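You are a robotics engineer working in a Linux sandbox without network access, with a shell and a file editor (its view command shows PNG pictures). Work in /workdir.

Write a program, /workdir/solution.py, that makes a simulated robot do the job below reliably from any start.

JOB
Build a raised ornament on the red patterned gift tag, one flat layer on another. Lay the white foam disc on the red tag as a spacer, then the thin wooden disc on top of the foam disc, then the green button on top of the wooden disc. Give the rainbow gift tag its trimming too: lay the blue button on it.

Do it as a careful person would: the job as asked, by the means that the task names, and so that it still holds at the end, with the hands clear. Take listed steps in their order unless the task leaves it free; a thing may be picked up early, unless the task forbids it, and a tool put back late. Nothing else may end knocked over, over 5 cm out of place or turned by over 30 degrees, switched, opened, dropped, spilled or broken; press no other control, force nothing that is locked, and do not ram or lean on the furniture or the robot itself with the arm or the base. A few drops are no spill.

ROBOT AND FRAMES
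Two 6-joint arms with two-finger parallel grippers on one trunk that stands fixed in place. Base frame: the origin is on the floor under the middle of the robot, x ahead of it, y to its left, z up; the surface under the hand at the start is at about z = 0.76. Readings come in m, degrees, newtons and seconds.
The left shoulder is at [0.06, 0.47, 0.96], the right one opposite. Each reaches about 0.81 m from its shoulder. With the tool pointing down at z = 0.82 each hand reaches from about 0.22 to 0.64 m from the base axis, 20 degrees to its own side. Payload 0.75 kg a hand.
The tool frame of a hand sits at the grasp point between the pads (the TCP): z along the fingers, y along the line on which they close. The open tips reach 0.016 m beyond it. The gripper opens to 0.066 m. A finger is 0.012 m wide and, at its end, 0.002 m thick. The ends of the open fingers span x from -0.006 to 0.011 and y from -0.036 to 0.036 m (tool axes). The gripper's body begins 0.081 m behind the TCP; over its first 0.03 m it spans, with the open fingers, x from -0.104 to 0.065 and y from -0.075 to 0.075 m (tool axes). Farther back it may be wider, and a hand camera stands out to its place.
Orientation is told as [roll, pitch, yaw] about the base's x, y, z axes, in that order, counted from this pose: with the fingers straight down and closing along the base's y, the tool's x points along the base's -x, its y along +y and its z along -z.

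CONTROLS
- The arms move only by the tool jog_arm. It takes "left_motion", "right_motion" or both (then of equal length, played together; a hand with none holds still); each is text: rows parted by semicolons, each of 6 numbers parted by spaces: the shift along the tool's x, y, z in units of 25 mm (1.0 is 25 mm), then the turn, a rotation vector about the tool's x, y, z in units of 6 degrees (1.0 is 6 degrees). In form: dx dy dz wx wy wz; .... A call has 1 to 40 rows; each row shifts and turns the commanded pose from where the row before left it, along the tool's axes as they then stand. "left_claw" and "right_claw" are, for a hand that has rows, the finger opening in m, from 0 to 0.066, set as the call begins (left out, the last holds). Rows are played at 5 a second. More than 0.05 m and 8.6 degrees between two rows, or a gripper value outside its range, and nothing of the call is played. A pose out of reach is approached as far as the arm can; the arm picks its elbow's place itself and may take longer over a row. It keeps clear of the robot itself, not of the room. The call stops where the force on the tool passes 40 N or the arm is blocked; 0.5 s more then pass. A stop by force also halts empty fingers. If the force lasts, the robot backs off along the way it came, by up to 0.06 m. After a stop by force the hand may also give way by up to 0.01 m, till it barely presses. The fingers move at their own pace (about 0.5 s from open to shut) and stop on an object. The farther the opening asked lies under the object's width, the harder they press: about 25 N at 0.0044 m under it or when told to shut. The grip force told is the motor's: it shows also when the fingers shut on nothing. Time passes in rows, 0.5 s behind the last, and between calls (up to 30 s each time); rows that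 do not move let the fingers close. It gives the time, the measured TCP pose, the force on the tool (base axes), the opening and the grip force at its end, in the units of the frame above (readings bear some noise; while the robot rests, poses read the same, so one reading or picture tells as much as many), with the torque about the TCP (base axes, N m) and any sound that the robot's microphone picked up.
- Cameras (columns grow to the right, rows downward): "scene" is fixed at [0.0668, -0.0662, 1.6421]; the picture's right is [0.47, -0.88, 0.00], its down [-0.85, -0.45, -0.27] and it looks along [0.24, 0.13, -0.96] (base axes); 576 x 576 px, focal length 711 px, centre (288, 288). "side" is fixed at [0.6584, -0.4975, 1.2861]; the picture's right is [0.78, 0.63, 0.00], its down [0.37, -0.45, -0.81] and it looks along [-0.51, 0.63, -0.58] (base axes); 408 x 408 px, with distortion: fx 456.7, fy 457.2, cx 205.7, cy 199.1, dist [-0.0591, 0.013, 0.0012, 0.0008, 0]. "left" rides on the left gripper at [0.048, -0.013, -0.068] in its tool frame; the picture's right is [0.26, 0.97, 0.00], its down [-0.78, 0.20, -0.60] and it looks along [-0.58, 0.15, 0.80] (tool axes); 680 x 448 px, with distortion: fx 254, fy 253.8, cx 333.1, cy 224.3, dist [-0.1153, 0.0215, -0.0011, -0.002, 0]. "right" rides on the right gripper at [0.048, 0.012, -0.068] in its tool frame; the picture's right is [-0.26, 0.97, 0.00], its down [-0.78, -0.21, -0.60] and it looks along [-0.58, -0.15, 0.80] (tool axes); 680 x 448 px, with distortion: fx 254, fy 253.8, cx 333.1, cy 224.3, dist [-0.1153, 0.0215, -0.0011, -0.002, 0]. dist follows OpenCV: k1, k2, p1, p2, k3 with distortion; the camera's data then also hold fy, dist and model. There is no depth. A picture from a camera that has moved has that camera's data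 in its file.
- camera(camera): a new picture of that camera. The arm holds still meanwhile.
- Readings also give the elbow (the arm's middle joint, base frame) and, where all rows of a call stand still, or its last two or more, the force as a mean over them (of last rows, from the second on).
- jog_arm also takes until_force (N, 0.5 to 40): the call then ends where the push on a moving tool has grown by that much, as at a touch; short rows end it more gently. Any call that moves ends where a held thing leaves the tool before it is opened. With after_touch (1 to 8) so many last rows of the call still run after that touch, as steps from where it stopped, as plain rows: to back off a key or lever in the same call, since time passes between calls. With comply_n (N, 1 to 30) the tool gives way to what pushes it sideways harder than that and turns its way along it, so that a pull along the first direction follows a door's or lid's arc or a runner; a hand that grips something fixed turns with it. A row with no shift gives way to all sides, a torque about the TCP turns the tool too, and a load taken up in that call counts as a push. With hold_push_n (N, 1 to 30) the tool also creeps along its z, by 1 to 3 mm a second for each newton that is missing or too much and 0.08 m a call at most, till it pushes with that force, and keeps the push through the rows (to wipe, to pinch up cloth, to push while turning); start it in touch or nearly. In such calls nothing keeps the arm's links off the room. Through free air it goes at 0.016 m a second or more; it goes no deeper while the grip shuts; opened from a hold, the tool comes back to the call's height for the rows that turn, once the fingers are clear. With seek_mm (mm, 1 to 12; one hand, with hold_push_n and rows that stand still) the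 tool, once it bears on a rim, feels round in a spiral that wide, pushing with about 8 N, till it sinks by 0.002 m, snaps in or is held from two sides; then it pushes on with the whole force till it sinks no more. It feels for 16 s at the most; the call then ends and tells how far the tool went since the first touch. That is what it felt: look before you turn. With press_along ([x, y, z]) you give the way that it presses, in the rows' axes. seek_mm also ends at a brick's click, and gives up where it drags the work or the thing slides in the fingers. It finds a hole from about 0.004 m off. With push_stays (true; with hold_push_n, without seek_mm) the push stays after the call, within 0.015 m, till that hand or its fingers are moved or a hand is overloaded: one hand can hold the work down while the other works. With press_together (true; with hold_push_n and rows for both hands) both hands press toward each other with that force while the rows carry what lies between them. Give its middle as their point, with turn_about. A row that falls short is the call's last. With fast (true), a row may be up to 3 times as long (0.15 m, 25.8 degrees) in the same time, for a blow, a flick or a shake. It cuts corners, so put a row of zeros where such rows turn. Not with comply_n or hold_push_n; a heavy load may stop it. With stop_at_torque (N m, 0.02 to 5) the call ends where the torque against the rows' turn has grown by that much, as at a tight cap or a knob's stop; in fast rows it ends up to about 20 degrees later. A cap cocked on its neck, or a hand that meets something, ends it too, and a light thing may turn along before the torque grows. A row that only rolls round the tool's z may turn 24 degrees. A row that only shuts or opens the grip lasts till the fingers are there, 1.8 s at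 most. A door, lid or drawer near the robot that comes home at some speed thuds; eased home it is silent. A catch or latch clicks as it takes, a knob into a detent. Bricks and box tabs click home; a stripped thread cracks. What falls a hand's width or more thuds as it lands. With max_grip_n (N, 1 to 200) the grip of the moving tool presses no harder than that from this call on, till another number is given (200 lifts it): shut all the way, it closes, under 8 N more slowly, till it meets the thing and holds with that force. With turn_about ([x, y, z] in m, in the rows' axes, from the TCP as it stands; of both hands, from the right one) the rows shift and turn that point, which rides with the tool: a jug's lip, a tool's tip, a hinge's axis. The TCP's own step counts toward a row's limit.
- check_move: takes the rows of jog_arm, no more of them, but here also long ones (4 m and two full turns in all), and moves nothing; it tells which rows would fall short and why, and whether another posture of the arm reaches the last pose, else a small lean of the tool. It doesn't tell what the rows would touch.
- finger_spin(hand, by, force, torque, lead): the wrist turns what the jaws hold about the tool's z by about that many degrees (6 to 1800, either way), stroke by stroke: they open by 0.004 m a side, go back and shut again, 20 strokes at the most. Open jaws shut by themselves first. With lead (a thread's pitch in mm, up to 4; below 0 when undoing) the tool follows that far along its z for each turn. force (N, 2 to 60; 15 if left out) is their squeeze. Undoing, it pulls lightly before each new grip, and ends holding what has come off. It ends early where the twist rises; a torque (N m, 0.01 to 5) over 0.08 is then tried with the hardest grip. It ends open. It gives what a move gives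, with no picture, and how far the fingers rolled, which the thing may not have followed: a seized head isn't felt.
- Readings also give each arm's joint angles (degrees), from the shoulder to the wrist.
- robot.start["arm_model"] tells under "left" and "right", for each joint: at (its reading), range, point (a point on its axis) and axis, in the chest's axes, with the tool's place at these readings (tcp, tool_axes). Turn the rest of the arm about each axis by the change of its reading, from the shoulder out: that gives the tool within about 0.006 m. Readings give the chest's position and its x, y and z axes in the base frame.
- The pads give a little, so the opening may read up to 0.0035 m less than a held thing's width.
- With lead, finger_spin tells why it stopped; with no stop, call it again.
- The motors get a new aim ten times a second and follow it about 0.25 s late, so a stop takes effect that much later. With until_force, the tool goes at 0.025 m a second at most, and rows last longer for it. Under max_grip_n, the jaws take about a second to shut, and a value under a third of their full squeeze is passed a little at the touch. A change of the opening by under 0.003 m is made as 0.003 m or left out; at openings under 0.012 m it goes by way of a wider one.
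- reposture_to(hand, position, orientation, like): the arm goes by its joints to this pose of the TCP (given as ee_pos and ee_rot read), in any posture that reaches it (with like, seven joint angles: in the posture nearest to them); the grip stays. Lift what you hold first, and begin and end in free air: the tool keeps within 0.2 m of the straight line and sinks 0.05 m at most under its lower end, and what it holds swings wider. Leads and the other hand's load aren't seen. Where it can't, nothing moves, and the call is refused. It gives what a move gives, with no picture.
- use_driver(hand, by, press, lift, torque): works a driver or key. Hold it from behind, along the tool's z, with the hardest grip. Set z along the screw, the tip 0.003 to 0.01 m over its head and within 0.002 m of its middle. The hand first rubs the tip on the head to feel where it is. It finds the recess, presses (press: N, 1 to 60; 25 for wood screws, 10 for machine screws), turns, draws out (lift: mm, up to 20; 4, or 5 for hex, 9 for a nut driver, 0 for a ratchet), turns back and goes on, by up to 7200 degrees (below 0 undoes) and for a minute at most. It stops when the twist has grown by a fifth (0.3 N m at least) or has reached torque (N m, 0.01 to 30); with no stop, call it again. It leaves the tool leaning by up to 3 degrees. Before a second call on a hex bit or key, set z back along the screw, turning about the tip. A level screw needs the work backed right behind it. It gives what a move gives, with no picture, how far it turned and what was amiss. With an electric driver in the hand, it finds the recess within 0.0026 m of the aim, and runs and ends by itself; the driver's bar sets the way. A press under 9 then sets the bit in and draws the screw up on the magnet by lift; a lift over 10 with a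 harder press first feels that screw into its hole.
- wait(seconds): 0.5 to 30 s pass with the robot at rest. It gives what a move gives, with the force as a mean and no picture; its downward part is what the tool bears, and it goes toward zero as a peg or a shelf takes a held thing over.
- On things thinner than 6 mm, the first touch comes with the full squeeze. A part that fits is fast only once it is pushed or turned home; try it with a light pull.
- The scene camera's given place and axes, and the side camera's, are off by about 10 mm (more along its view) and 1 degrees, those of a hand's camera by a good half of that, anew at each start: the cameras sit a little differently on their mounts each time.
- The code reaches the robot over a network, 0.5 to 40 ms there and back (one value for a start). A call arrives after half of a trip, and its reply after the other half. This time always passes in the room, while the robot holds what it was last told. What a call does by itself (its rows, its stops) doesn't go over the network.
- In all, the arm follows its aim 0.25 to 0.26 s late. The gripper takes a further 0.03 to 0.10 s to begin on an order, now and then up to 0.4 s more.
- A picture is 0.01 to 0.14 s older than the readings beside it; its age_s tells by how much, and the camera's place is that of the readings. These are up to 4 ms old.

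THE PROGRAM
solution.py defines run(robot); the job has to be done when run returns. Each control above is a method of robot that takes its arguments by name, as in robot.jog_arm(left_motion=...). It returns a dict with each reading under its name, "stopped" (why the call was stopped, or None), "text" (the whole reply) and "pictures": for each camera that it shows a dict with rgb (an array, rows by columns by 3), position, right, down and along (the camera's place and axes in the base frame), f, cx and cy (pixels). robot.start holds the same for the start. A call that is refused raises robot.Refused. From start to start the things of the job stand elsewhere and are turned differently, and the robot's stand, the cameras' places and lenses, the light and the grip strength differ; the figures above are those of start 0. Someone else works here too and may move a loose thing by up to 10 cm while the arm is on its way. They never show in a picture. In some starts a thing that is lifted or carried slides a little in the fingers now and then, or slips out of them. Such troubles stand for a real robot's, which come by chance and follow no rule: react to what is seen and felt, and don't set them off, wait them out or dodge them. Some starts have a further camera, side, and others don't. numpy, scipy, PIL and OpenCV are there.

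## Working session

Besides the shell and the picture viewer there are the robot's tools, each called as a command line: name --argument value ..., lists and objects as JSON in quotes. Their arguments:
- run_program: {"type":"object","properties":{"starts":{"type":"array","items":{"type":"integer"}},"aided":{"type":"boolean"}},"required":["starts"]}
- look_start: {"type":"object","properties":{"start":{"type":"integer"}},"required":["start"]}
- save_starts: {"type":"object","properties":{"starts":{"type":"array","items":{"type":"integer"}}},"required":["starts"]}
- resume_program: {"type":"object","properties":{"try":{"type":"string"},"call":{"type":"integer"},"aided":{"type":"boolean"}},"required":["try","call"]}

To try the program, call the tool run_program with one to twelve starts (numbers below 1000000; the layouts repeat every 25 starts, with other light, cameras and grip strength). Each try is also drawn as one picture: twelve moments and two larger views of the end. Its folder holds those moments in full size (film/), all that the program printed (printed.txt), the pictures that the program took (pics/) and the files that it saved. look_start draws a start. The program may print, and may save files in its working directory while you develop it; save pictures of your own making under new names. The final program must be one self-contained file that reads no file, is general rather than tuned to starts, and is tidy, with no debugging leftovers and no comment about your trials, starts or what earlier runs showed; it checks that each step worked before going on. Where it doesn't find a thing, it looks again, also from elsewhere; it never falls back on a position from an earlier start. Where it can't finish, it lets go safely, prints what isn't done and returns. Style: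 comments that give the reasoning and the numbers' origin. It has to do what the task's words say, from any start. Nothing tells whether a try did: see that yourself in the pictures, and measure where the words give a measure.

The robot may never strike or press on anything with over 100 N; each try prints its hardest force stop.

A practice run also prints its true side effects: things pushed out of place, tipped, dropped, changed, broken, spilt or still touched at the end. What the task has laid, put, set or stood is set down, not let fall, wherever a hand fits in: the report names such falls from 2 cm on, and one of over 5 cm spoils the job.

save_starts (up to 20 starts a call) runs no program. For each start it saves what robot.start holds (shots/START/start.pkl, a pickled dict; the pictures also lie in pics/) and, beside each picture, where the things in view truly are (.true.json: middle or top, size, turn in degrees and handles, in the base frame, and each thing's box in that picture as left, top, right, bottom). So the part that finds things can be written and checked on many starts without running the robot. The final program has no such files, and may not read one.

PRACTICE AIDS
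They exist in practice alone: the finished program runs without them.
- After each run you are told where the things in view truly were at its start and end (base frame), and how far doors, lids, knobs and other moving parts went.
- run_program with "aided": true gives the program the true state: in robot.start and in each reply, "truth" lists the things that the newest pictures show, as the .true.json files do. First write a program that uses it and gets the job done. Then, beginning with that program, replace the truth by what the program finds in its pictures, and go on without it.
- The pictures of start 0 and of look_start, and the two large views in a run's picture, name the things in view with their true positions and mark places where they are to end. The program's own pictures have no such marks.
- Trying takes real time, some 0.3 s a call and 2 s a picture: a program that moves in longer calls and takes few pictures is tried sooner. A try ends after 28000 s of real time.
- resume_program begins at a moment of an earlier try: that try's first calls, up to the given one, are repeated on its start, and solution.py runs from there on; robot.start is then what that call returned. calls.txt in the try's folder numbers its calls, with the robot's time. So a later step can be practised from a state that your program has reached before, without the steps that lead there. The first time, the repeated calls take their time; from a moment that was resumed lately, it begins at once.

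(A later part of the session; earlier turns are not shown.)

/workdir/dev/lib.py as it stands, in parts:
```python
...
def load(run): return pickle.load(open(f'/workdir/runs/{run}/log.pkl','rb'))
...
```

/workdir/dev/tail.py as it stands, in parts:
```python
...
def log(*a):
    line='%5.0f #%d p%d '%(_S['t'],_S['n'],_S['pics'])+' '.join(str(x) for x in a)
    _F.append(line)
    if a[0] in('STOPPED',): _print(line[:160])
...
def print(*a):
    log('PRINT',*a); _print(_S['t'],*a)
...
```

run_program --starts '[0,1,2,3,4,6,10,11,12]' --aided true

```text
start 0: the program ran to its end; ended at 291 s after 191 calls; force stops 0; side effects: none; picture: runs/014_start0/film.png
truly, at the start (base frame, m): spare dauber foam middle [0.439, 0.065, 0.763], turned 106.0 degrees; red gift tag middle [0.298, -0.08, 0.76], turned -168.0 degrees; wooden disc middle [0.374, 0.045, 0.762], turned 102.0 degrees; green button middle [0.443, -0.172, 0.761], turned 140.0 degrees; blue button middle [0.458, 0.105, 0.761], turned 61.0 degrees; rainbow gift tag middle [0.324, 0.184, 0.761], turned -41.0 degrees; gem picker pen middle [0.561, -0.26, 0.765], turned 83.0 degrees; tweezer leg middle [0.571, -0.313, 0.764], turned to -0.0 degrees (shut 0.0, open 5.0); steel tweezers middle [0.562, -0.318, 0.764], turned 177.0 degrees; glue cap middle [0.665, -0.24, 0.77], turned -90.0 degrees; craft mat middle [0.665, 0.0, 0.761], turned -90.0 degrees; gold glitter word middle [0.72, -0.15, 0.763], turned -90.0 degrees; green blank tag middle [0.555, 0.462, 0.76], turned -96.0 degrees; craft glue bottle middle [0.724, -0.03, 0.774], turned -90.0 degrees; white blank tag middle [0.705, 0.268, 0.76], turned -87.0 degrees; gold gem box lid middle [0.673, -0.375, 0.776], turned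 to -0.0 degrees (shut 0.0, open 150.0)
truly, at the end (base frame, m): spare dauber foam middle [0.3, -0.082, 0.764], turned 91.0 degrees; red gift tag middle [0.297, -0.078, 0.76], turned -168.0 degrees; wooden disc middle [0.3, -0.083, 0.769], turned 88.0 degrees; green button middle [0.3, -0.083, 0.773], turned 162.0 degrees; blue button middle [0.322, 0.186, 0.764], turned 58.0 degrees; rainbow gift tag middle [0.324, 0.184, 0.761], turned -41.0 degrees; green blank tag middle [0.555, 0.462, 0.76], turned -96.0 degrees; blue blank tag middle [0.56, 0.538, 0.76], turned -85.0 degrees; steel tweezers middle [0.562, -0.318, 0.764], turned 177.0 degrees; gem picker pen middle [0.561, -0.26, 0.765], turned 83.0 degrees; gold gem box lid middle [0.673, -0.375, 0.776], turned to -0.0 degrees (shut 0.0, open 150.0); gold gem box middle [0.675, -0.375, 0.768], turned -104.0 degrees; embossing folder lid middle [0.589, -0.704, 0.798], turned to -0.0 degrees (shut 0.0, open 115.0); press bed middle [0.59, -0.705, 0.791], slid to 0.0 (shut 0.0, open 0.21); brown blank tag middle [0.708, 0.418, 0.76], turned -88.0 degrees; cream blank tag middle [0.7, 0.342, 0.76], turned -94.0 degrees
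truly, parts that move: tweezer leg turns from 0 (shut) to 5 (open) degrees: -0 at the start, -0 to -0 on the way, -0 at the end; gold gem box lid turns from 0 (shut) to 150 (open) degrees: -0 at the start, -0 to -0 on the way, -0 at the end; heat tool switch slides from 0 (shut) to 10 (open) mm: -0 at the start, -0 to -0 on the way, -0 at the end; embossing folder lid turns from 0 (shut) to 115 (open) degrees: -0 at the start, -0 to -0 on the way, -0 at the end; press bed slides from 0 (shut) to 210 (open) mm: 0 at the start, 0 to 0 on the way, 0 at the end; silver gem box lid turns from 0 (shut) to 150 (open) degrees: -0 at the start, -0 to -0 on the way, -0 at the end
cpu 40 s

start 1: the program ran to its end; ended at 266 s after 178 calls; force stops 0; side effects: none; picture: runs/014_start1/film.png
truly, at the start (base frame, m): spare dauber foam middle [0.347, -0.129, 0.763], turned 45.0 degrees; red gift tag middle [0.388, -0.039, 0.76], turned -75.0 degrees; wooden disc middle [0.454, 0.029, 0.762], turned -105.0 degrees; green button middle [0.374, -0.167, 0.761], turned -53.0 degrees; blue button middle [0.408, 0.135, 0.761], turned 120.0 degrees; rainbow gift tag middle [0.307, 0.16, 0.761], turned -170.0 degrees; gem picker pen middle [0.561, -0.31, 0.765], turned 83.0 degrees; tweezer leg middle [0.571, -0.363, 0.764], turned to -0.0 degrees (shut 0.0, open 5.0); craft mat middle [0.665, -0.05, 0.761], turned -90.0 degrees; glue cap middle [0.665, -0.29, 0.77], turned -90.0 degrees; craft glue bottle middle [0.724, -0.08, 0.774], turned -90.0 degrees; gold glitter word middle [0.72, -0.2, 0.763], turned -90.0 degrees; gold gem box lid middle [0.673, -0.425, 0.776], turned to -0.0 degrees (shut 0.0, open 150.0); triangular gem tray middle [0.735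, -0.343, 0.764], turned -78.0 degrees; green blank tag middle [0.555, 0.412, 0.76], turned -96.0 degrees; gold gem box middle [0.675, -0.425, 0.768], turned -104.0 degrees
truly, at the end (base frame, m): spare dauber foam middle [0.389, -0.039, 0.764], turned 43.0 degrees; red gift tag middle [0.388, -0.039, 0.76], turned -75.0 degrees; wooden disc middle [0.39, -0.038, 0.769], turned -114.0 degrees; green button middle [0.389, -0.039, 0.773], turned -45.0 degrees; blue button middle [0.308, 0.163, 0.764], turned 113.0 degrees; rainbow gift tag middle [0.307, 0.16, 0.761], turned -170.0 degrees; green blank tag middle [0.555, 0.412, 0.76], turned -96.0 degrees; blue blank tag middle [0.56, 0.488, 0.76], turned -85.0 degrees; steel tweezers middle [0.562, -0.368, 0.764], turned 177.0 degrees; tweezer leg middle [0.571, -0.363, 0.764], turned to -0.0 degrees (shut 0.0, open 5.0); gem picker pen middle [0.561, -0.31, 0.765], turned 83.0 degrees; gold gem box lid middle [0.673, -0.425, 0.776], turned to -0.0 degrees (shut 0.0, open 150.0); gold gem box middle [0.675, -0.425, 0.768], turned -104.0 degrees; embossing heat tool middle [0.559, 0.687, 0.787], turned -82.0 degrees; pink ink pad lid middle [0.685, 0.46, 0.774], turned -86.0 degrees; pink ink pad middle [0.685, 0.46, 0.767], turned -86.0 degrees
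truly, parts that move: tweezer leg turns from 0 (shut) to 5 (open) degrees: -0 at the start, -0 to -0 on the way, -0 at the end; gold gem box lid turns from 0 (shut) to 150 (open) degrees: -0 at the start, -0 to -0 on the way, -0 at the end; heat tool switch slides from 0 (shut) to 10 (open) mm: -0 at the start, -0 to -0 on the way, -0 at the end; silver gem box lid turns from 0 (shut) to 150 (open) degrees: -0 at the start, -0 to -0 on the way, -0 at the end
cpu 41 s

start 2: the program ran to its end; ended at 248 s after 154 calls; force stops 0; side effects: none; picture: runs/014_start2/film.png
truly, at the start (base frame, m): spare dauber foam middle [0.415, -0.086, 0.763], turned -138.0 degrees; red gift tag middle [0.383, 0.026, 0.76], turned 15.0 degrees; wooden disc middle [0.504, 0.07, 0.762], turned -114.0 degrees; green button middle [0.466, -0.135, 0.761], turned -114.0 degrees; blue button middle [0.488, 0.133, 0.761], turned 62.0 degrees; rainbow gift tag middle [0.333, 0.198, 0.761], turned 127.0 degrees; gem picker pen middle [0.611, -0.26, 0.765], turned 83.0 degrees; tweezer leg middle [0.621, -0.313, 0.764], turned to -0.0 degrees (shut 0.0, open 5.0); steel tweezers middle [0.612, -0.318, 0.764], turned 177.0 degrees; glue cap middle [0.715, -0.24, 0.77], turned -90.0 degrees; green blank tag middle [0.605, 0.462, 0.76], turned -96.0 degrees; craft mat middle [0.715, 0.0, 0.761], turned -90.0 degrees; white blank tag middle [0.755, 0.268, 0.76], turned -87.0 degrees; cream blank tag middle [0.75, 0.342, 0.76], turned -94.0 degrees; gold glitter word middle [0.77, -0.15, 0.763], turned -90.0 degrees; clear mounting tape middle [0.776, 0.199, 0.765], turned -90.0 degrees
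truly, at the end (base frame, m): spare dauber foam middle [0.386, 0.025, 0.764], turned -130.0 degrees; red gift tag middle [0.383, 0.026, 0.76], turned 15.0 degrees; wooden disc middle [0.386, 0.026, 0.769], turned -113.0 degrees; green button middle [0.387, 0.024, 0.773], turned -98.0 degrees; blue button middle [0.329, 0.199, 0.764], turned 56.0 degrees; rainbow gift tag middle [0.333, 0.198, 0.761], turned 127.0 degrees; green blank tag middle [0.605, 0.462, 0.76], turned -96.0 degrees; blue blank tag middle [0.61, 0.538, 0.76], turned -85.0 degrees; steel tweezers middle [0.612, -0.318, 0.764], turned 177.0 degrees; tweezer leg middle [0.621, -0.313, 0.764], turned to -0.0 degrees (shut 0.0, open 5.0); gem picker pen middle [0.611, -0.26, 0.765], turned 83.0 degrees; gold gem box lid middle [0.723, -0.375, 0.776], turned to -0.0 degrees (shut 0.0, open 150.0); gold gem box middle [0.725, -0.375, 0.768], turned -104.0 degrees; embossing folder lid middle [0.639, -0.704, 0.798], turned to -0.0 degrees (shut 0.0, open 115.0); press bed middle [0.64, -0.705, 0.791], slid to 0.0 (shut 0.0, open 0.21); pink ink pad lid middle [0.735, 0.51, 0.774], turned -86.0 degrees
truly, parts that move: tweezer leg turns from 0 (shut) to 5 (open) degrees: -0 at the start, -0 to -0 on the way, -0 at the end; gold gem box lid turns from 0 (shut) to 150 (open) degrees: -0 at the start, -0 to -0 on the way, -0 at the end; embossing folder lid turns from 0 (shut) to 115 (open) degrees: -0 at the start, -0 to -0 on the way, -0 at the end; press bed slides from 0 (shut) to 210 (open) mm: 0 at the start, 0 to 0 on the way, 0 at the end
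cpu 39 s

start 3: the program ran to its end; ended at 271 s after 180 calls; force stops 0; side effects: none; picture: runs/014_start3/film.png
truly, at the start (base frame, m): spare dauber foam middle [0.449, -0.176, 0.763], turned 21.0 degrees; red gift tag middle [0.345, -0.067, 0.76], turned -25.0 degrees; wooden disc middle [0.43, -0.091, 0.762], turned 139.0 degrees; green button middle [0.38, -0.211, 0.761], turned 96.0 degrees; blue button middle [0.503, 0.142, 0.761], turned -22.0 degrees; rainbow gift tag middle [0.344, 0.088, 0.761], turned -41.0 degrees; green blank tag middle [0.605, 0.362, 0.76], turned -96.0 degrees; gem picker pen middle [0.611, -0.36, 0.765], turned 83.0 degrees; white blank tag middle [0.755, 0.168, 0.76], turned -87.0 degrees; tweezer leg middle [0.621, -0.413, 0.764], turned to -0.0 degrees (shut 0.0, open 5.0); steel tweezers middle [0.612, -0.418, 0.764], turned 177.0 degrees; blue blank tag middle [0.61, 0.438, 0.76], turned -85.0 degrees; cream blank tag middle [0.75, 0.242, 0.76], turned -94.0 degrees; craft mat middle [0.715, -0.1, 0.761], turned -90.0 degrees; clear mounting tape middle [0.776, 0.099, 0.765], turned -90.0 degrees; glue cap middle [0.715, -0.34, 0.77], turned -90.0 degrees
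truly, at the end (base frame, m): spare dauber foam middle [0.345, -0.072, 0.764], turned 34.0 degrees; red gift tag middle [0.345, -0.067, 0.76], turned -25.0 degrees; wooden disc middle [0.346, -0.072, 0.769], turned 147.0 degrees; green button middle [0.346, -0.072, 0.773], turned 110.0 degrees; blue button middle [0.344, 0.09, 0.764], turned -38.0 degrees; rainbow gift tag middle [0.344, 0.088, 0.761], turned -41.0 degrees; blue blank tag middle [0.61, 0.438, 0.76], turned -85.0 degrees; green blank tag middle [0.605, 0.362, 0.76], turned -96.0 degrees; steel tweezers middle [0.612, -0.418, 0.764], turned 177.0 degrees; gem picker pen middle [0.611, -0.36, 0.765], turned 83.0 degrees; tweezer leg middle [0.621, -0.413, 0.764], turned to -0.0 degrees (shut 0.0, open 5.0); embossing heat tool middle [0.609, 0.637, 0.787], turned -82.0 degrees; gold gem box lid middle [0.723, -0.475, 0.776], turned to -0.0 degrees (shut 0.0, open 150.0); glue cap middle [0.715, -0.34, 0.77], turned -90.0 degrees; gold gem box middle [0.725, -0.475, 0.768], turned -104.0 degrees
truly, parts that move: tweezer leg turns from 0 (shut) to 5 (open) degrees: -0 at the start, -0 to -0 on the way, -0 at the end; gold gem box lid turns from 0 (shut) to 150 (open) degrees: -0 at the start, -0 to -0 on the way, -0 at the end
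cpu 37 s

start 4: the program ran to its end; ended at 256 s after 167 calls; force stops 0; side effects: none; picture: runs/014_start4/film.png
truly, at the start (base frame, m): spare dauber foam middle [0.489, -0.035, 0.763], turned -12.0 degrees; red gift tag middle [0.392, -0.167, 0.76], turned 122.0 degrees; wooden disc middle [0.398, -0.088, 0.762], turned -96.0 degrees; green button middle [0.511, -0.166, 0.761], turned -34.0 degrees; blue button middle [0.422, 0.072, 0.761], turned -61.0 degrees; rainbow gift tag middle [0.344, 0.072, 0.761], turned 37.0 degrees; gem picker pen middle [0.611, -0.36, 0.765], turned 83.0 degrees; tweezer leg middle [0.621, -0.413, 0.764], turned to -0.0 degrees (shut 0.0, open 5.0); steel tweezers middle [0.612, -0.418, 0.764], turned 177.0 degrees; green blank tag middle [0.605, 0.362, 0.76], turned -96.0 degrees; glue cap middle [0.715, -0.34, 0.77], turned -90.0 degrees; craft mat middle [0.715, -0.1, 0.761], turned -90.0 degrees
truly, at the end (base frame, m): spare dauber foam middle [0.39, -0.168, 0.764], turned -12.0 degrees; red gift tag middle [0.391, -0.168, 0.76], turned 122.0 degrees; wooden disc middle [0.392, -0.17, 0.769], turned -101.0 degrees; green button middle [0.391, -0.17, 0.773], turned -27.0 degrees; blue button middle [0.34, 0.074, 0.764], turned -69.0 degrees; rainbow gift tag middle [0.344, 0.072, 0.761], turned 37.0 degrees; blue blank tag middle [0.61, 0.438, 0.76], turned -85.0 degrees; green blank tag middle [0.605, 0.362, 0.76], turned -96.0 degrees; gem picker pen middle [0.611, -0.36, 0.765], turned 83.0 degrees; steel tweezers middle [0.612, -0.418, 0.764], turned 177.0 degrees; tweezer leg middle [0.621, -0.413, 0.764], turned to -0.0 degrees (shut 0.0, open 5.0); gold gem box lid middle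 [0.723, -0.475, 0.776], turned to -0.0 degrees (shut 0.0, open 150.0); glue cap middle [0.715, -0.34, 0.77], turned -90.0 degrees; gold gem box middle [0.725, -0.475, 0.768], turned -104.0 degrees
truly, parts that move: tweezer leg turns from 0 (shut) to 5 (open) degrees: -0 at the start, -0 to -0 on the way, -0 at the end; gold gem box lid turns from 0 (shut) to 150 (open) degrees: -0 at the start, -0 to -0 on the way, -0 at the end
cpu 38 s

start 6: the program ran to its end; ended at 243 s after 156 calls; force stops 0; side effects: none; picture: runs/014_start6/film.png
truly, at the start (base frame, m): spare dauber foam middle [0.402, -0.031, 0.763], turned 160.0 degrees; red gift tag middle [0.293, -0.106, 0.76], turned -25.0 degrees; wooden disc middle [0.391, -0.164, 0.762], turned 146.0 degrees; green button middle [0.372, -0.202, 0.761], turned 78.0 degrees; blue button middle [0.41, 0.03, 0.761], turned -23.0 degrees; rainbow gift tag middle [0.261, 0.038, 0.761], turned -79.0 degrees; gem picker pen middle [0.561, -0.36, 0.765], turned 83.0 degrees; tweezer leg middle [0.571, -0.413, 0.764], turned to -0.0 degrees (shut 0.0, open 5.0); steel tweezers middle [0.562, -0.418, 0.764], turned 177.0 degrees; glue cap middle [0.665, -0.34, 0.77], turned -90.0 degrees; green blank tag middle [0.555, 0.362, 0.76], turned -96.0 degrees; craft mat middle [0.665, -0.1, 0.761], turned -90.0 degrees; white blank tag middle [0.705, 0.168, 0.76], turned -87.0 degrees; clear mounting tape middle [0.726, 0.099, 0.765], turned -90.0 degrees; craft glue bottle middle [0.724, -0.13, 0.774], turned -90.0 degrees; gold glitter word middle [0.72, -0.25, 0.763], turned -90.0 degrees
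truly, at the end (base frame, m): spare dauber foam middle [0.292, -0.109, 0.764], turned 172.0 degrees; red gift tag middle [0.293, -0.106, 0.76], turned -25.0 degrees; wooden disc middle [0.292, -0.11, 0.769], turned 160.0 degrees; green button middle [0.292, -0.111, 0.773], turned 116.0 degrees; blue button middle [0.261, 0.041, 0.764], turned -37.0 degrees; rainbow gift tag middle [0.261, 0.038, 0.761], turned -79.0 degrees; green blank tag middle [0.555, 0.362, 0.76], turned -96.0 degrees; steel tweezers middle [0.562, -0.418, 0.764], turned 177.0 degrees; tweezer leg middle [0.571, -0.413, 0.764], turned to -0.0 degrees (shut 0.0, open 5.0); gem picker pen middle [0.561, -0.36, 0.765], turned 83.0 degrees; gold gem box lid middle [0.673, -0.475, 0.776], turned to -0.0 degrees (shut 0.0, open 150.0); glue cap middle [0.665, -0.34, 0.77], turned -90.0 degrees; gold gem box middle [0.675, -0.475, 0.768], turned -104.0 degrees; brown blank tag middle [0.708, 0.318, 0.76], turned -88.0 degrees; triangular gem tray middle [0.735, -0.393, 0.764], turned -78.0 degrees; silver gem box lid middle [0.743, -0.478, 0.776], turned to -0.0 degrees (shut 0.0, open 150.0)
truly, parts that move: tweezer leg turns from 0 (shut) to 5 (open) degrees: -0 at the start, -0 to -0 on the way, -0 at the end; gold gem box lid turns from 0 (shut) to 150 (open) degrees: -0 at the start, -0 to -0 on the way, -0 at the end; silver gem box lid turns from 0 (shut) to 150 (open) degrees: -0 at the start, -0 to -0 on the way, -0 at the end
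cpu 38 s

start 10: the program ran to its end; ended at 277 s after 182 calls; force stops 0; side effects: none; picture: runs/014_start10/film.png
truly, at the start (base frame, m): spare dauber foam middle [0.428, -0.001, 0.763], turned 166.0 degrees; red gift tag middle [0.326, -0.063, 0.76], turned -168.0 degrees; wooden disc middle [0.459, -0.1, 0.762], turned 43.0 degrees; green button middle [0.407, -0.181, 0.761], turned 110.0 degrees; blue button middle [0.397, 0.2, 0.761], turned -83.0 degrees; rainbow gift tag middle [0.398, 0.12, 0.761], turned -102.0 degrees; gem picker pen middle [0.561, -0.31, 0.765], turned 83.0 degrees; tweezer leg middle [0.571, -0.363, 0.764], turned to -0.0 degrees (shut 0.0, open 5.0); steel tweezers middle [0.562, -0.368, 0.764], turned 177.0 degrees; glue cap middle [0.665, -0.29, 0.77], turned -90.0 degrees; craft mat middle [0.665, -0.05, 0.761], turned -90.0 degrees; gold glitter word middle [0.72, -0.2, 0.763], turned -90.0 degrees; craft glue bottle middle [0.724, -0.08, 0.774], turned -90.0 degrees; green blank tag middle [0.555, 0.412, 0.76], turned -96.0 degrees; gold gem box lid middle [0.673, -0.425, 0.776], turned to -0.0 degrees (shut 0.0, open 150.0)
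truly, at the end (base frame, m): spare dauber foam middle [0.327, -0.065, 0.764], turned 170.0 degrees; red gift tag middle [0.326, -0.064, 0.76], turned -168.0 degrees; wooden disc middle [0.328, -0.064, 0.769], turned 57.0 degrees; green button middle [0.327, -0.065, 0.773], turned 127.0 degrees; blue button middle [0.398, 0.122, 0.764], turned -91.0 degrees; rainbow gift tag middle [0.398, 0.12, 0.761], turned -102.0 degrees; steel tweezers middle [0.562, -0.368, 0.764], turned 177.0 degrees; tweezer leg middle [0.571, -0.363, 0.764], turned to -0.0 degrees (shut 0.0, open 5.0); gem picker pen middle [0.561, -0.31, 0.765], turned 83.0 degrees; gold gem box lid middle [0.673, -0.425, 0.776], turned to -0.0 degrees (shut 0.0, open 150.0); gold gem box middle [0.675, -0.425, 0.768], turned -104.0 degrees; glue cap middle [0.665, -0.29, 0.77], turned -90.0 degrees; brown blank tag middle [0.708, 0.368, 0.76], turned -88.0 degrees; cream blank tag middle [0.7, 0.292, 0.76], turned -94.0 degrees; triangular gem tray middle [0.735, -0.343, 0.764], turned -78.0 degrees; embossing folder lid middle [0.589, -0.754, 0.798], turned to -0.0 degrees (shut 0.0, open 115.0)
truly, parts that move: tweezer leg turns from 0 (shut) to 5 (open) degrees: -0 at the start, -0 to -0 on the way, -0 at the end; gold gem box lid turns from 0 (shut) to 150 (open) degrees: -0 at the start, -0 to -0 on the way, -0 at the end; embossing folder lid turns from 0 (shut) to 115 (open) degrees: -0 at the start, -0 to -0 on the way, -0 at the end
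cpu 41 s

start 11: the program ran to its end; ended at 291 s after 181 calls; force stops 0; side effects: none; picture: runs/014_start11/film.png
truly, at the start (base frame, m): spare dauber foam middle [0.46, -0.063, 0.763], turned 84.0 degrees; red gift tag middle [0.292, -0.079, 0.76], turned 97.0 degrees; wooden disc middle [0.39, 0.0, 0.762], turned 122.0 degrees; green button middle [0.397, -0.219, 0.761], turned -19.0 degrees; blue button middle [0.434, 0.031, 0.761], turned 64.0 degrees; rainbow gift tag middle [0.252, 0.03, 0.761], turned 95.0 degrees; gem picker pen middle [0.561, -0.31, 0.765], turned 83.0 degrees; tweezer leg middle [0.571, -0.363, 0.764], turned to -0.0 degrees (shut 0.0, open 5.0); steel tweezers middle [0.562, -0.368, 0.764], turned 177.0 degrees; glue cap middle [0.665, -0.29, 0.77], turned -90.0 degrees; gold gem box lid middle [0.673, -0.425, 0.776], turned to -0.0 degrees (shut 0.0, open 150.0); craft mat middle [0.665, -0.05, 0.761], turned -90.0 degrees; gold gem box middle [0.675, -0.425, 0.768], turned -104.0 degrees; gold glitter word middle [0.72, -0.2, 0.763], turned -90.0 degrees
truly, at the end (base frame, m): spare dauber foam middle [0.291, -0.081, 0.764], turned 98.0 degrees; red gift tag middle [0.292, -0.079, 0.76], turned 97.0 degrees; wooden disc middle [0.291, -0.082, 0.769], turned 126.0 degrees; green button middle [0.292, -0.083, 0.773], turned 3.0 degrees; blue button middle [0.25, 0.032, 0.764], turned 46.0 degrees; rainbow gift tag middle [0.252, 0.03, 0.761], turned 95.0 degrees; steel tweezers middle [0.562, -0.368, 0.764], turned 177.0 degrees; tweezer leg middle [0.571, -0.363, 0.764], turned to -0.0 degrees (shut 0.0, open 5.0); gem picker pen middle [0.561, -0.31, 0.765], turned 83.0 degrees; gold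 gem box lid middle [0.673, -0.425, 0.776], turned to -0.0 degrees (shut 0.0, open 150.0); gold gem box middle [0.675, -0.425, 0.768], turned -104.0 degrees; glue cap middle [0.665, -0.29, 0.77], turned -90.0 degrees; cream blank tag middle [0.7, 0.292, 0.76], turned -94.0 degrees; triangular gem tray middle [0.735, -0.343, 0.764], turned -78.0 degrees; silver gem box lid middle [0.743, -0.428, 0.776], turned to -0.0 degrees (shut 0.0, open 150.0); silver gem box middle [0.745, -0.428, 0.768], turned -84.0 degrees
truly, parts that move: tweezer leg turns from 0 (shut) to 5 (open) degrees: -0 at the start, -0 to -0 on the way, -0 at the end; gold gem box lid turns from 0 (shut) to 150 (open) degrees: -0 at the start, -0 to -0 on the way, -0 at the end; silver gem box lid turns from 0 (shut) to 150 (open) degrees: -0 at the start, -0 to -0 on the way, -0 at the end; embossing folder lid turns from 0 (shut) to 115 (open) degrees: -0 at the start, -0 to -0 on the way, -0 at the end
   78 #35 p10 STOPPED stopped in row 4 (right hand): the held thing left the tool; the commanded pose is now the measured one
77.5 A move failed: stopped in row 4 (right hand): the held thing left the tool; the commanded pose is now the measured one.
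cpu 42 s

start 12: the program ran to its end; ended at 264 s after 165 calls; force stops 0; side effects: none; picture: runs/014_start12/film.png
truly, at the start (base frame, m): spare dauber foam middle [0.448, -0.114, 0.763], turned 86.0 degrees; red gift tag middle [0.255, 0.001, 0.76], turned -159.0 degrees; wooden disc middle [0.455, -0.01, 0.762], turned 30.0 degrees; green button middle [0.35, -0.147, 0.761], turned -113.0 degrees; blue button middle [0.35, 0.041, 0.761], turned -14.0 degrees; rainbow gift tag middle [0.435, 0.11, 0.761], turned 138.0 degrees; gem picker pen middle [0.561, -0.26, 0.765], turned 83.0 degrees; tweezer leg middle [0.571, -0.313, 0.764], turned to -0.0 degrees (shut 0.0, open 5.0); steel tweezers middle [0.562, -0.318, 0.764], turned 177.0 degrees; glue cap middle [0.665, -0.24, 0.77], turned -90.0 degrees; craft mat middle [0.665, 0.0, 0.761], turned -90.0 degrees; gold glitter word middle [0.72, -0.15, 0.763], turned -90.0 degrees; gold gem box lid middle [0.673, -0.375, 0.776], turned to -0.0 degrees (shut 0.0, open 150.0); craft glue bottle middle [0.724, -0.03, 0.774], turned -90.0 degrees; gold gem box middle [0.675, -0.375, 0.768], turned -104.0 degrees; triangular gem tray middle [0.735, -0.293, 0.764], turned -78.0 degrees
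truly, at the end (base frame, m): spare dauber foam middle [0.254, 0.0, 0.764], turned 105.0 degrees; red gift tag middle [0.255, 0.001, 0.76], turned -159.0 degrees; wooden disc middle [0.254, 0.0, 0.769], turned 49.0 degrees; green button middle [0.254, -0.001, 0.773], turned -95.0 degrees; blue button middle [0.434, 0.11, 0.764], turned -1.0 degrees; rainbow gift tag middle [0.435, 0.11, 0.761], turned 138.0 degrees; green blank tag middle [0.555, 0.462, 0.76], turned -96.0 degrees; blue blank tag middle [0.56, 0.538, 0.76], turned -85.0 degrees; steel tweezers middle [0.562, -0.318, 0.764], turned 177.0 degrees; tweezer leg middle [0.571, -0.313, 0.764], turned to -0.0 degrees (shut 0.0, open 5.0); gem picker pen middle [0.561, -0.26, 0.765], turned 83.0 degrees; gold gem box lid middle [0.673, -0.375, 0.776], turned to -0.0 degrees (shut 0.0, open 150.0); gold gem box middle [0.675, -0.375, 0.768], turned -104.0 degrees; pink ink pad lid middle [0.685, 0.51, 0.774], turned -86.0 degrees; pink ink pad middle [0.685, 0.51, 0.767], turned -86.0 degrees; embossing folder lid middle [0.589, -0.704, 0.798], turned to -0.0 degrees (shut 0.0, open 115.0)
truly, parts that move: tweezer leg turns from 0 (shut) to 5 (open) degrees: -0 at the start, -0 to -0 on the way, -0 at the end; gold gem box lid turns from 0 (shut) to 150 (open) degrees: -0 at the start, -0 to -0 on the way, -0 at the end; embossing folder lid turns from 0 (shut) to 115 (open) degrees: -0 at the start, -0 to -0 on the way, -0 at the end; press bed slides from 0 (shut) to 210 (open) mm: 0 at the start, 0 to 0 on the way, 0 at the end; silver gem box lid turns from 0 (shut) to 150 (open) degrees: -0 at the start, -0 to -0 on the way, -0 at the end
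cpu 41 s
```

```bash
cd /workdir; grep -v "sight\|locate" runs/014_start11/log.txt | cut -c1-170 | sed -n 7,45p; for s in 0 1 2 3 4 6 10 11 12; do echo == $s; grep -h "plan\|LAID\|PRINT" runs/014_start$s/log.txt | cut -c1-120; done
```

```text
   20 #11 p4 cal left 1.0 [0.61 0.61 0.66] [-6.1 -2.   3.2  0.1  0.2 -0.4] [-0.4 -1.6  1.9 -0.8 -1.8 -2. ] [-0.1  4.3 -3.   0.6 -0.6  0.3]
   38 #19 p7 cal right 0.98 [0.61 0.61 0.66 0.62 0.64 0.64] [ 2.6  3.1  4.5  0.2 -0.2  0.1] [-2.9 -1.2  1.5 -0.7  2.6 -3.1] [ 3.1  1.3 -9.8  0.8 -0.9  1. ]
   38 #20 p8 plan white foam disc right 0.3 [ 0.     45.8023 59.7535] red gift tag
   60 #23 p9 look right 0.66 [ 1.4 -3.7  2.5 -0.8  2.6 -2.7]
   60 #23 p9 close white foam disc 0.8
   60 #23 p9 measure white foam disc [ 0.4593 -0.0612  0.76  ] [1.2 0.8 0. ] 0.66
   68 #28 p10 look right 0.65 [ 1.4 -3.6  2.2 -0.8  2.7 -2.7]
   68 #28 p10 measure white foam disc [ 0.459  -0.0615  0.76  ] [-0.2 -0.3  0. ] 0.64
   71 #32 p10 felt True 0.63 [ 0.2 -0.2  0.6  0.   0.   0.4] bias 0.0
   76 #34 p10 grip 0.0203 [ 2.9 -0.1  5.3 -0.1 -0.   0.5] [ 6.   0.  21.9]
   78 #35 p10 STOPPED stopped in row 4 (right hand): the held thing left the tool; the commanded pose is now the measured one
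   78 #35 p10 PRINT A move failed: stopped in row 4 (right hand): the held thing left the tool; the commanded pose is now the measured one.
   88 #41 p11    TRUE foam (0.462, -0.064, 0.763) 0 84.0
   88 #41 p11 plan white foam disc right 0.2 [ 0.     45.6954 59.7535] red gift tag
   97 #44 p12 look right 0.65 [ 1.7 -3.6  2.2 -0.8  2.7 -2.7]
   97 #44 p12 close white foam disc 0.81
   97 #44 p12 measure white foam disc [ 0.461  -0.0625  0.76  ] [1. 0. 0.] 0.66
  101 #47 p13 look right 0.63 [ 1.7 -3.8  2.5 -0.7  2.6 -2.6]
  101 #47 p13 measure white foam disc [ 0.4608 -0.063   0.76  ] [-0.2 -0.5  0. ] 0.63
  104 #51 p13 felt True 0.26 [ 0.4 -0.7  0.3 -0.1  0.4 -0.3] bias 0.63
  109 #53 p13 grip 0.0213 [ 0.7 -1.5  1.6 -0.4  0.4 -0.2] [ 3.2  0.  18.4]
  116 #57 p14    TRUE foam (0.295, -0.078, 0.779) 1 95.0
  116 #57 p14 look right 0.64 [ 2.1 -2.6  2.6 -1.4  2.2 -3.1]
  129 #70 p15 lowered True [-1.  -0.  -1.6 -0.1  0.   0.1]
  134 #74 p16    TRUE foam (0.291, -0.081, 0.764) 0 98.0
  134 #74 p16 look right 0.65 [ 2.1 -2.2  2.9 -1.5  2.2 -3.2]
  134 #74 p16 measure white foam disc [ 0.2891 -0.0774  0.7604] [0.7 1.5 0. ] 0.87
  134 #74 p16 LAID white foam disc [-0.9 -1.4  0.4]
  141 #77 p17 plan wooden disc right 0.4 [ 0.     55.1195 59.7656] white foam disc
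  150 #80 p18 look right 0.66 [ 3.  -3.2  2.8 -1.2  2.4 -2.7]
  150 #80 p18 close wooden disc 0.85
  150 #80 p18 measure wooden disc [0.3897 0.0028 0.76  ] [-0.2 -0.3  0. ] 0.55
  156 #84 p19 look right 0.66 [ 3.2 -3.2  2.7 -1.1  2.4 -2.7]
  156 #84 p19 measure wooden disc [0.3897 0.0028 0.76  ] [0. 0. 0.] 0.56
  160 #89 p19 felt True -0.24 [-0.  -1.3 -0.2 -0.1  0.3 -0.2] bias 0.76
  161 #90 p19 grip 0.0238 [ 1.3 -0.9 -0.  -0.   0.1 -0.3] [ 4.1  0.  16.6]
  170 #95 p20    TRUE wood (0.293, -0.08, 0.783) 1 125.0
  170 #95 p20 look right 0.63 [ 2.2 -2.6  2.8 -1.4  2.3 -3.1]
  170 #95 p20 measure wooden disc [ 0.2914 -0.0765  0.7812] [0.7 0.5 0. ] 0.77
== 0
   39 #20 p8 plan white foam disc left 1.2 [  8.     -47.3227 -66.9139] red gift tag
  103 #57 p13 LAID white foam disc [ 1.2 -2.4  0.4]
  113 #61 p14 plan wooden disc left 1.2 [  8.     -53.9814 -66.9012] white foam disc
  164 #99 p20 LAID wooden disc [ 0.1 -0.7  7. ]
  174 #103 p21 plan green button right 0.0 [ 0.     37.752  58.3061] wooden disc
  235 #154 p28 LAID green button [-0.  -0.3  4. ]
  242 #157 p29 plan blue button left 0.0 [  0.     -42.8861 -47.9041] rainbow gift tag
  285 #188 p34 LAID blue button [-0.5  2.3  3. ]
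== 1
   39 #20 p8 plan white foam disc right 0.0 [ 0.     49.6964 52.5767] red gift tag
   92 #50 p13 LAID white foam disc [ 2.1 -0.1  0.4]
  101 #54 p14 plan wooden disc left 1.2 [  8.     -48.4921 -57.4709] white foam disc
  164 #108 p21 LAID wooden disc [0.6 1.6 7. ]
  174 #112 p22 plan green button right 0.0 [ 0.     43.5932 52.4743] wooden disc
  213 #142 p27 LAID green button [-0.2 -1.5  4. ]
  222 #146 p28 plan blue button left 0.0 [  0.     -44.5985 -51.9436] rainbow gift tag
  259 #175 p33 LAID blue button [-1.2  2.9  3. ]
== 2
   38 #20 p8 plan white foam disc right 0.8 [ 8.     47.3931 56.9952] red gift tag
   93 #50 p13 LAID white foam disc [ 1.2 -0.6  0.4]
  102 #54 p14 plan wooden disc left 1.1 [  8.     -42.1451 -53.981 ] white foam disc
  143 #84 p19 LAID wooden disc [0.9 0.5 7. ]
  152 #88 p20 plan green button right 0.9 [ 8.     39.7202 56.8644] wooden disc
  189 #116 p25 LAID green button [ 0.2 -1.3  4. ]
  197 #119 p26 plan blue button left 0.0 [  0.     -38.4311 -45.2098] rainbow gift tag
  242 #151 p31 LAID blue button [-4.5  3.7  3. ]
== 3
   38 #20 p8 plan white foam disc right 0.0 [ 0.     37.0649 54.7438] red gift tag
   95 #53 p13 LAID white foam disc [-0.3 -4.2  0.4]
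  102 #56 p14 plan wooden disc right 0.0 [ 0.     45.6731 54.4937] white foam disc
  146 #93 p20 LAID wooden disc [1.9 0.1 7. ]
  155 #97 p21 plan green button right 0.0 [ 0.     38.9663 54.3159] wooden disc
  206 #137 p27 LAID green button [-0.3 -0.2  4. ]
  214 #141 p28 plan blue button left 0.0 [  0.     -36.5806 -53.562 ] rainbow gift tag
  264 #177 p33 LAID blue button [0.5 2.9 3. ]
== 4
   39 #20 p8 plan white foam disc right 1.7 [12.     45.1982 41.9505] red gift tag
  105 #59 p14 LAID white foam disc [-0.7  0.6  0.4]
  111 #62 p15 plan wooden disc right 0.0 [ 0.     48.0868 42.0701] white foam disc
  154 #98 p21 LAID wooden disc [ 2.1 -1.5  7. ]
  160 #101 p22 plan green button right 0.0 [ 0.     33.838  41.6967] wooden disc
  195 #127 p27 LAID green button [-0.9 -0.6  4. ]
  202 #130 p28 plan blue button left 0.0 [  0.     -47.6114 -54.609 ] rainbow gift tag
  249 #164 p33 LAID blue button [-2.6  3.   3. ]
== 6
   39 #20 p8 plan white foam disc right 0.0 [ 0.     52.3874 57.6302] red gift tag
   95 #51 p13 LAID white foam disc [-1.3 -2.4  0.4]
  102 #54 p14 plan wooden disc right 0.0 [ 0.     43.2045 57.5989] white foam disc
  137 #81 p19 LAID wooden disc [-0.4 -1.2  7. ]
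  144 #84 p20 plan green button right 0.0 [ 0.     41.3561 57.5631] wooden disc
  186 #119 p26 LAID green button [ 0.7 -0.5  4. ]
  193 #122 p27 plan blue button left 0.0 [  0.     -51.5958 -65.0561] rainbow gift tag
  235 #153 p32 LAID blue button [0.3 2.3 3. ]
== 10
   40 #20 p8 plan white foam disc right 0.8 [ 8.     51.8477 56.9598] red gift tag
   99 #56 p13 LAID white foam disc [ 1.1 -1.4  0.4]
  107 #60 p14 plan wooden disc right 0.0 [ 0.     42.8156 56.7604] white foam disc
  164 #103 p20 LAID wooden disc [0.3 0.7 7. ]
  172 #107 p21 plan green button right 0.0 [ 0.     39.9106 56.7   ] wooden disc
  219 #144 p27 LAID green button [-0.7 -0.9  4. ]
  227 #147 p28 plan blue button left 0.0 [  0.     -38.9378 -46.1705] rainbow gift tag
  270 #179 p34 LAID blue button [0.3 2.1 3. ]
== 11
   38 #20 p8 plan white foam disc right 0.3 [ 0.     45.8023 59.7535] red gift tag
   78 #35 p10 PRINT A move failed: stopped in row 4 (right hand): the held thing left the tool; the commanded pose is no
   88 #41 p11 plan white foam disc right 0.2 [ 0.     45.6954 59.7535] red gift tag
  134 #74 p16 LAID white foam disc [-0.9 -1.4  0.4]
  141 #77 p17 plan wooden disc right 0.4 [ 0.     55.1195 59.7656] white foam disc
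  180 #105 p22 LAID wooden disc [ 0.5 -0.3  7. ]
  187 #108 p23 plan green button right 0.0 [ 0.     37.3625 59.6989] wooden disc
  232 #143 p29 LAID green button [ 1.2 -0.8  4. ]
  239 #146 p30 plan blue button left 0.6 [  4.     -49.3857 -66.2501] rainbow gift tag
  283 #178 p35 LAID blue button [-1.8  3.4  3. ]
== 12
   40 #20 p8 plan white foam disc right 0.0 [ 0.     42.3111 67.3672] red gift tag
  103 #54 p13 LAID white foam disc [-0.4 -0.4  0.4]
  110 #57 p14 plan wooden disc right 1.5 [12.     49.087  67.3874] white foam disc
  168 #102 p21 LAID wooden disc [ 0.1 -0.4  7. ]
  175 #105 p22 plan green button right 0.0 [ 0.     47.8152 67.3764] wooden disc
  210 #131 p27 LAID green button [ 0.1 -0.9  4. ]
  218 #134 p28 plan blue button left 0.0 [  0.     -55.9676 -43.7535] rainbow gift tag
  257 #162 p33 LAID blue button [-1.   0.6  3. ]
```

View /workdir/runs/014_start11/film.png

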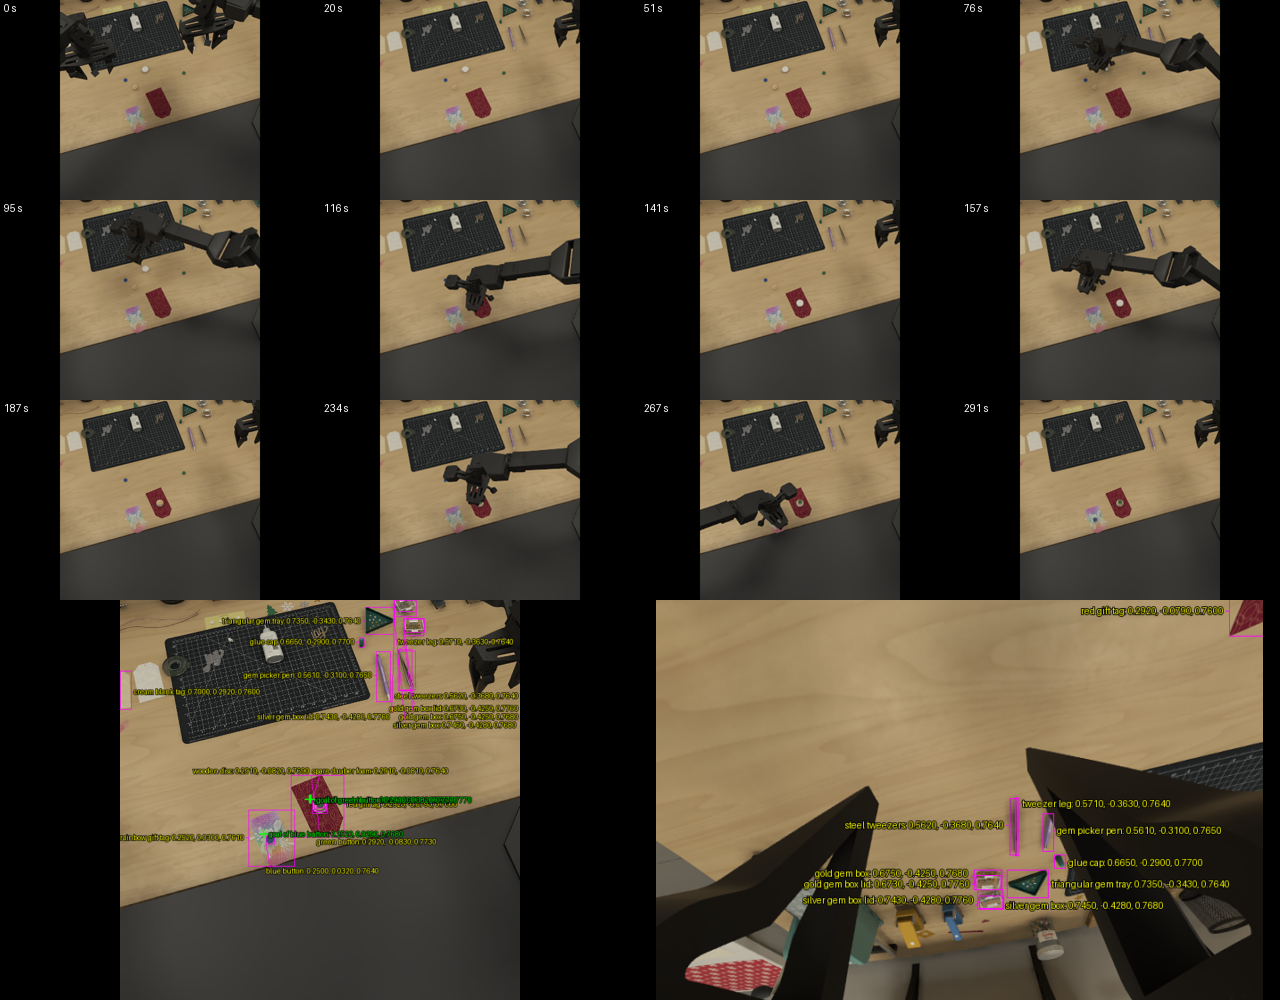

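```bash
cd /workdir; cat > dev/k1.py <<'E'
import pickle,sys,numpy as np
np.set_printoptions(precision=1,suppress=True,linewidth=200)
L=pickle.load(open(f'runs/{sys.argv[1]}/log.pkl','rb'))['log']
a,b=int(sys.argv[2]),int(sys.argv[3])
for i in range(a,b+1):
    k,kw,r=L[i-1]
    if k!='jog_arm': print(i,k); continue
    s='left' if 'left_motion' in kw else 'right'
    rows=np.array([[float(x) for x in row.split()] for row in kw[s+'_motion'].split(';')])
    print(i,round(r['t'],1),len(rows),(rows.sum(0)*[25,25,25,6,6,6]),'pos',np.array(r[s+'_ee_pos'])*1000,'F',np.array(r[s+'_wrist_force']),'gap',r[s+'_finger_gap'],kw.get(s+'_claw'))
E
python3 dev/k1.py 014_start11 24 36; echo; python3 dev/k1.py 014_start11 45 54; grep -h -B1 " grip " runs/01[34]_start*/log.txt | grep -A1 felt | cut -c1-110 | paste - - - | awk '{print}' | grep "grip 0.02[012]" | cut -c1-200
```

```text
24 62.1 6 [ 5.9  7.7 40.4 -0.4  1.   0.4] pos [460.3 -54.4 779.4] F [6.1 5.4 4.3] gap 0.0399 None
25 64.0 7 [ 0.  -0.5 -5.3 -0.  -0.3  0.2] pos [461.1 -53.9 784. ] F [-3.  -4.5  5.2] gap 0.0399 None
26 65.8 6 [ 1.2 -0.1 -2.2 -0.2 -0.2 -0.1] pos [460.5 -54.8 784.6] F [6.5 6.3 4.5] gap 0.0399 None
27 67.5 6 [ 0.4  0.2 -1.9  0.1 -0.2 -0.1] pos [462.2 -54.  788.9] F [4.9 4.1 5.4] gap 0.0399 None
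28 camera
29 68.6 1 [ 0.4  0.2 11.6  0.   0.   0. ] pos [461.5 -54.3 778.2] F [5.5 4.6 4.9] gap 0.0399 None
30 69.3 1 [0.  0.  1.1 0.  0.  0. ] pos [460.8 -54.9 774.4] F [-11.6 -11.6   4.7] gap 0.0399 None
31 70.0 1 [0.  0.  1.1 0.  0.  0. ] pos [460.9 -54.9 774.4] F [-12.2 -12.4   6.3] gap 0.0399 None
32 70.7 1 [0.  0.  1.1 0.  0.  0. ] pos [460.9 -54.9 774.4] F [-11.3 -12.9   8.7] gap 0.0399 None
33 72.8 8 [ -3.2  -3.2 -17.1   0.3  -0.9  -0.2] pos [461.8 -55.5 777.9] F [-7.9 -9.2 -1.4] gap 0.0399 None
34 75.9 6 [0. 0. 0. 0. 0. 0.] pos [463.3 -55.  779.7] F [-2.2 -0.6 -0.6] gap 0.0203 0
35 77.5 4 [ -2.1  -2.2 -16.6   0.1  -0.   -0.1] pos [462.4 -56.2 788.2] F [ 1.4  2.3 -0.7] gap 0.0007 None
36 78.6 2 [0. 0. 0. 0. 0. 0.] pos [462.2 -56.1 788.1] F [1.5 3.5 0.4] gap 0.0399 0.04

45 99.1 6 [ 5.1  2.  39.6 -0.3  1.1  0.1] pos [462.7 -55.7 791.8] F [3.7 2.5 5.3] gap 0.0399 None
46 100.8 6 [1.2 0.5 2.6 0.1 0.2 0. ] pos [462.9 -56.5 789.5] F [5.4 5.3 5.9] gap 0.0399 None
47 camera
48 101.9 1 [ 0.3  0.2 11.9  0.   0.   0. ] pos [462.  -57.1 775.2] F [-7.1 -8.   4.9] gap 0.0399 None
49 102.6 1 [0.  0.  1.1 0.  0.  0. ] pos [461.9 -57.2 774.6] F [-6.3 -9.1  4.1] gap 0.0399 None
50 103.3 1 [0.  0.  1.1 0.  0.  0. ] pos [462.1 -56.9 774.4] F [-10.  -11.8   6.9] gap 0.0399 None
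51 104.0 1 [0.  0.  1.1 0.  0.  0. ] pos [462.2 -56.9 774.4] F [ 1.3 -0.2  9.9] gap 0.0399 None
52 106.1 8 [ -3.5  -3.5 -16.6   0.2  -0.7   0.1] pos [462.  -57.7 775.4] F [-10.8 -11.6  -0.8] gap 0.0399 None
53 109.2 6 [0. 0. 0. 0. 0. 0.] pos [462.4 -57.8 775.9] F [-8.4 -7.9 -0.4] gap 0.0213 0
54 110.5 4 [  0.1  -1.  -13.    0.2   0.2  -0.1] pos [461.5 -59.3 785.9] F [14.1 14.3 -1.6] gap 0.0217 None
   67 #32 p10 felt True 0.18 [ 0.3 -0.7  0.2 -0.2  0.2  0.3] bias 0.0	   72 #34 p10 grip 0.0227 [-0.3 -1.5  0.5 -0.3  0.5  0.6] [ 3.1  0.  16.7]	--
   65 #30 p10 felt True 0.33 [-0.7  0.4  0.3 -0.1  0.1 -0.2] bias 0.0	   70 #32 p10 grip 0.0206 [-0.6 -1.2  1.6 -0.5  0.4  0.1] [ 2.7  0.  18. ]	--
   68 #31 p10 felt True 1.37 [ 0.9 -0.5  1.4 -0.2  0.4 -0.1] bias 0.0	   73 #33 p10 grip 0.0211 [ 0.4 -1.5  1.2 -0.6  0.8 -0.2] [ 2.5  0.  18.2]	--
   81 #41 p11 felt True -0.7 [ 0.2 -0.8 -0.7  0.2  0.1 -0.2] bias 0.0	   86 #43 p11 grip 0.0227 [-0.1 -2.5  0.   0.1  0.  -0.2] [ 2.7  0.  15.3]	--
   71 #32 p11 felt True 1.6 [ 0.4  0.1  1.6 -0.1 -0.1  0.2] bias 0.0	   76 #34 p11 grip 0.0215 [ 0.7 -0.5  0.5 -0.4  0.1  0.1] [ 4.3  0.  17.9]	--
   69 #31 p10 felt True 0.74 [ 0.2  0.1  0.7 -0.2  0.1 -0.2] bias 0.0	   74 #33 p10 grip 0.0221 [ 1.2 -1.2  2.4 -0.8  0.4 -0.1] [ 3.6  0.  19.2]	--
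   71 #32 p10 felt True 0.63 [ 0.2 -0.2  0.6  0.   0.   0.4] bias 0.0	   76 #34 p10 grip 0.0203 [ 2.9 -0.1  5.3 -0.1 -0.   0.5] [ 6.   0.  21.9]	--
  104 #51 p13 felt True 0.26 [ 0.4 -0.7  0.3 -0.1  0.4 -0.3] bias 0.63	  109 #53 p13 grip 0.0213 [ 0.7 -1.5  1.6 -0.4  0.4 -0.2] [ 3.2  0.  18.4]	--
   71 #33 p10 felt True 0.63 [-1.   0.6  0.6 -0.2  0.5  0.1] bias 0.0	   76 #35 p10 grip 0.0202 [-1.4  0.4  1.6 -0.5  0.7  0.2] [ 4.6 -0.  18.9]	--
```

```bash
cd /workdir; cat > dev/k2.py <<'E'
import pickle,sys,glob,numpy as np
np.set_printoptions(precision=1,suppress=True,linewidth=200)
out=[]
for d in sorted(glob.glob('runs/01[34]_start*')):
    L=pickle.load(open(d+'/log.pkl','rb'))['log']
    J=[(i+1,kw,r) for i,(k,kw,r) in enumerate(L) if k=='jog_arm']
    for (i0,kw0,r0),(i,kw,r),(i2,kw2,r2) in zip(J,J[1:],J[2:]):
        s='left' if 'left_motion' in kw else 'right'
        rows=np.array([[float(x) for x in row.split()] for row in kw[s+'_motion'].split(';')])
        if len(rows)==8 and abs(rows[1:]).max()<1e-4:
            p0,p1,p2=(np.array(x[s+'_ee_pos'])*1000 for x in (r0,r,r2))
            out.append((p1[2]-p0[2],np.hypot(*(p1-p0)[:2]),r0[s+'_wrist_force'][2],r[s+'_wrist_force'][2],rows[0,2]*25,r[s+'_finger_gap']*1000,(p2[2]-p0[2]) if s+'_claw' in kw2 else np.nan))
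out=np.array(out); out=out[np.argsort(out[:,0])]
print('rise side F0 F1 dz gap rise2'); print(len(out)); print(out[::4]); print(out[-6:])
E
python3 dev/k2.py
```

```text
rise side F0 F1 dz gap rise2
91
[[ -0.1   0.8   6.4  -1.6 -14.7  23.8   nan]
 [ -0.1   0.9   7.1  -2.  -16.6  23.8   nan]
 [  0.    1.6  10.2  -4.3 -17.3  23.2   0.1]
 [  0.1   2.7   9.4  -3.3 -15.1  21.7   0.2]
 [  0.2   1.5  11.1  -4.3 -17.2  14.4   nan]
 [  0.2   1.3   8.2  -2.8 -16.6  21.8   0.2]
 [  0.3   0.9   8.3  -4.5 -13.8  14.5   nan]
 [  0.3   1.1   7.3  -4.6 -17.4  14.6   nan]
 [  0.4   1.5   9.3  -2.9 -14.9  14.5   nan]
 [  0.4   0.7  11.7  -4.8 -13.   14.6   nan]
 [  0.4   0.9   8.6  -2.1 -16.   40.    0.5]
 [  0.5   2.7  10.   -3.8 -14.1  14.6   nan]
 [  0.5   2.   10.8  -2.7 -14.   14.5   nan]
 [  0.5   2.5   7.4  -2.  -12.6  14.5   nan]
 [  0.6   2.1   5.6  -1.  -15.2  14.5   nan]
 [  0.6   3.1   6.6  -2.9 -14.1  14.5   nan]
 [  0.6   1.3   9.1  -4.1 -12.2  14.7   nan]
 [  0.7   3.    6.6  -2.  -16.3  14.5   nan]
 [  0.9   2.6   8.1  -2.2 -15.5  23.7   nan]
 [  1.2   1.9   7.6  -2.8 -15.   21.1   1.1]
 [  1.6   2.2   9.4  -2.1 -16.1  14.6   nan]
 [  2.1   1.4   7.7  -1.4 -15.   40.    2.4]
 [  3.5   1.1   8.7  -1.4 -17.1  39.9   5.3]]
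[[  2.1   0.5   8.   -0.3 -14.8  14.7   2.3]
 [  2.2   0.9   8.7  -0.3 -15.8  14.5   2.1]
 [  2.7   1.5   8.1   0.6 -15.8  40.    3. ]
 [  3.5   1.1   8.7  -1.4 -17.1  39.9   5.3]
 [  3.8   0.7   5.2  -1.2 -17.2  23.5   nan]
 [  5.5   0.7   8.7   0.4 -17.4  40.    5.2]]
```

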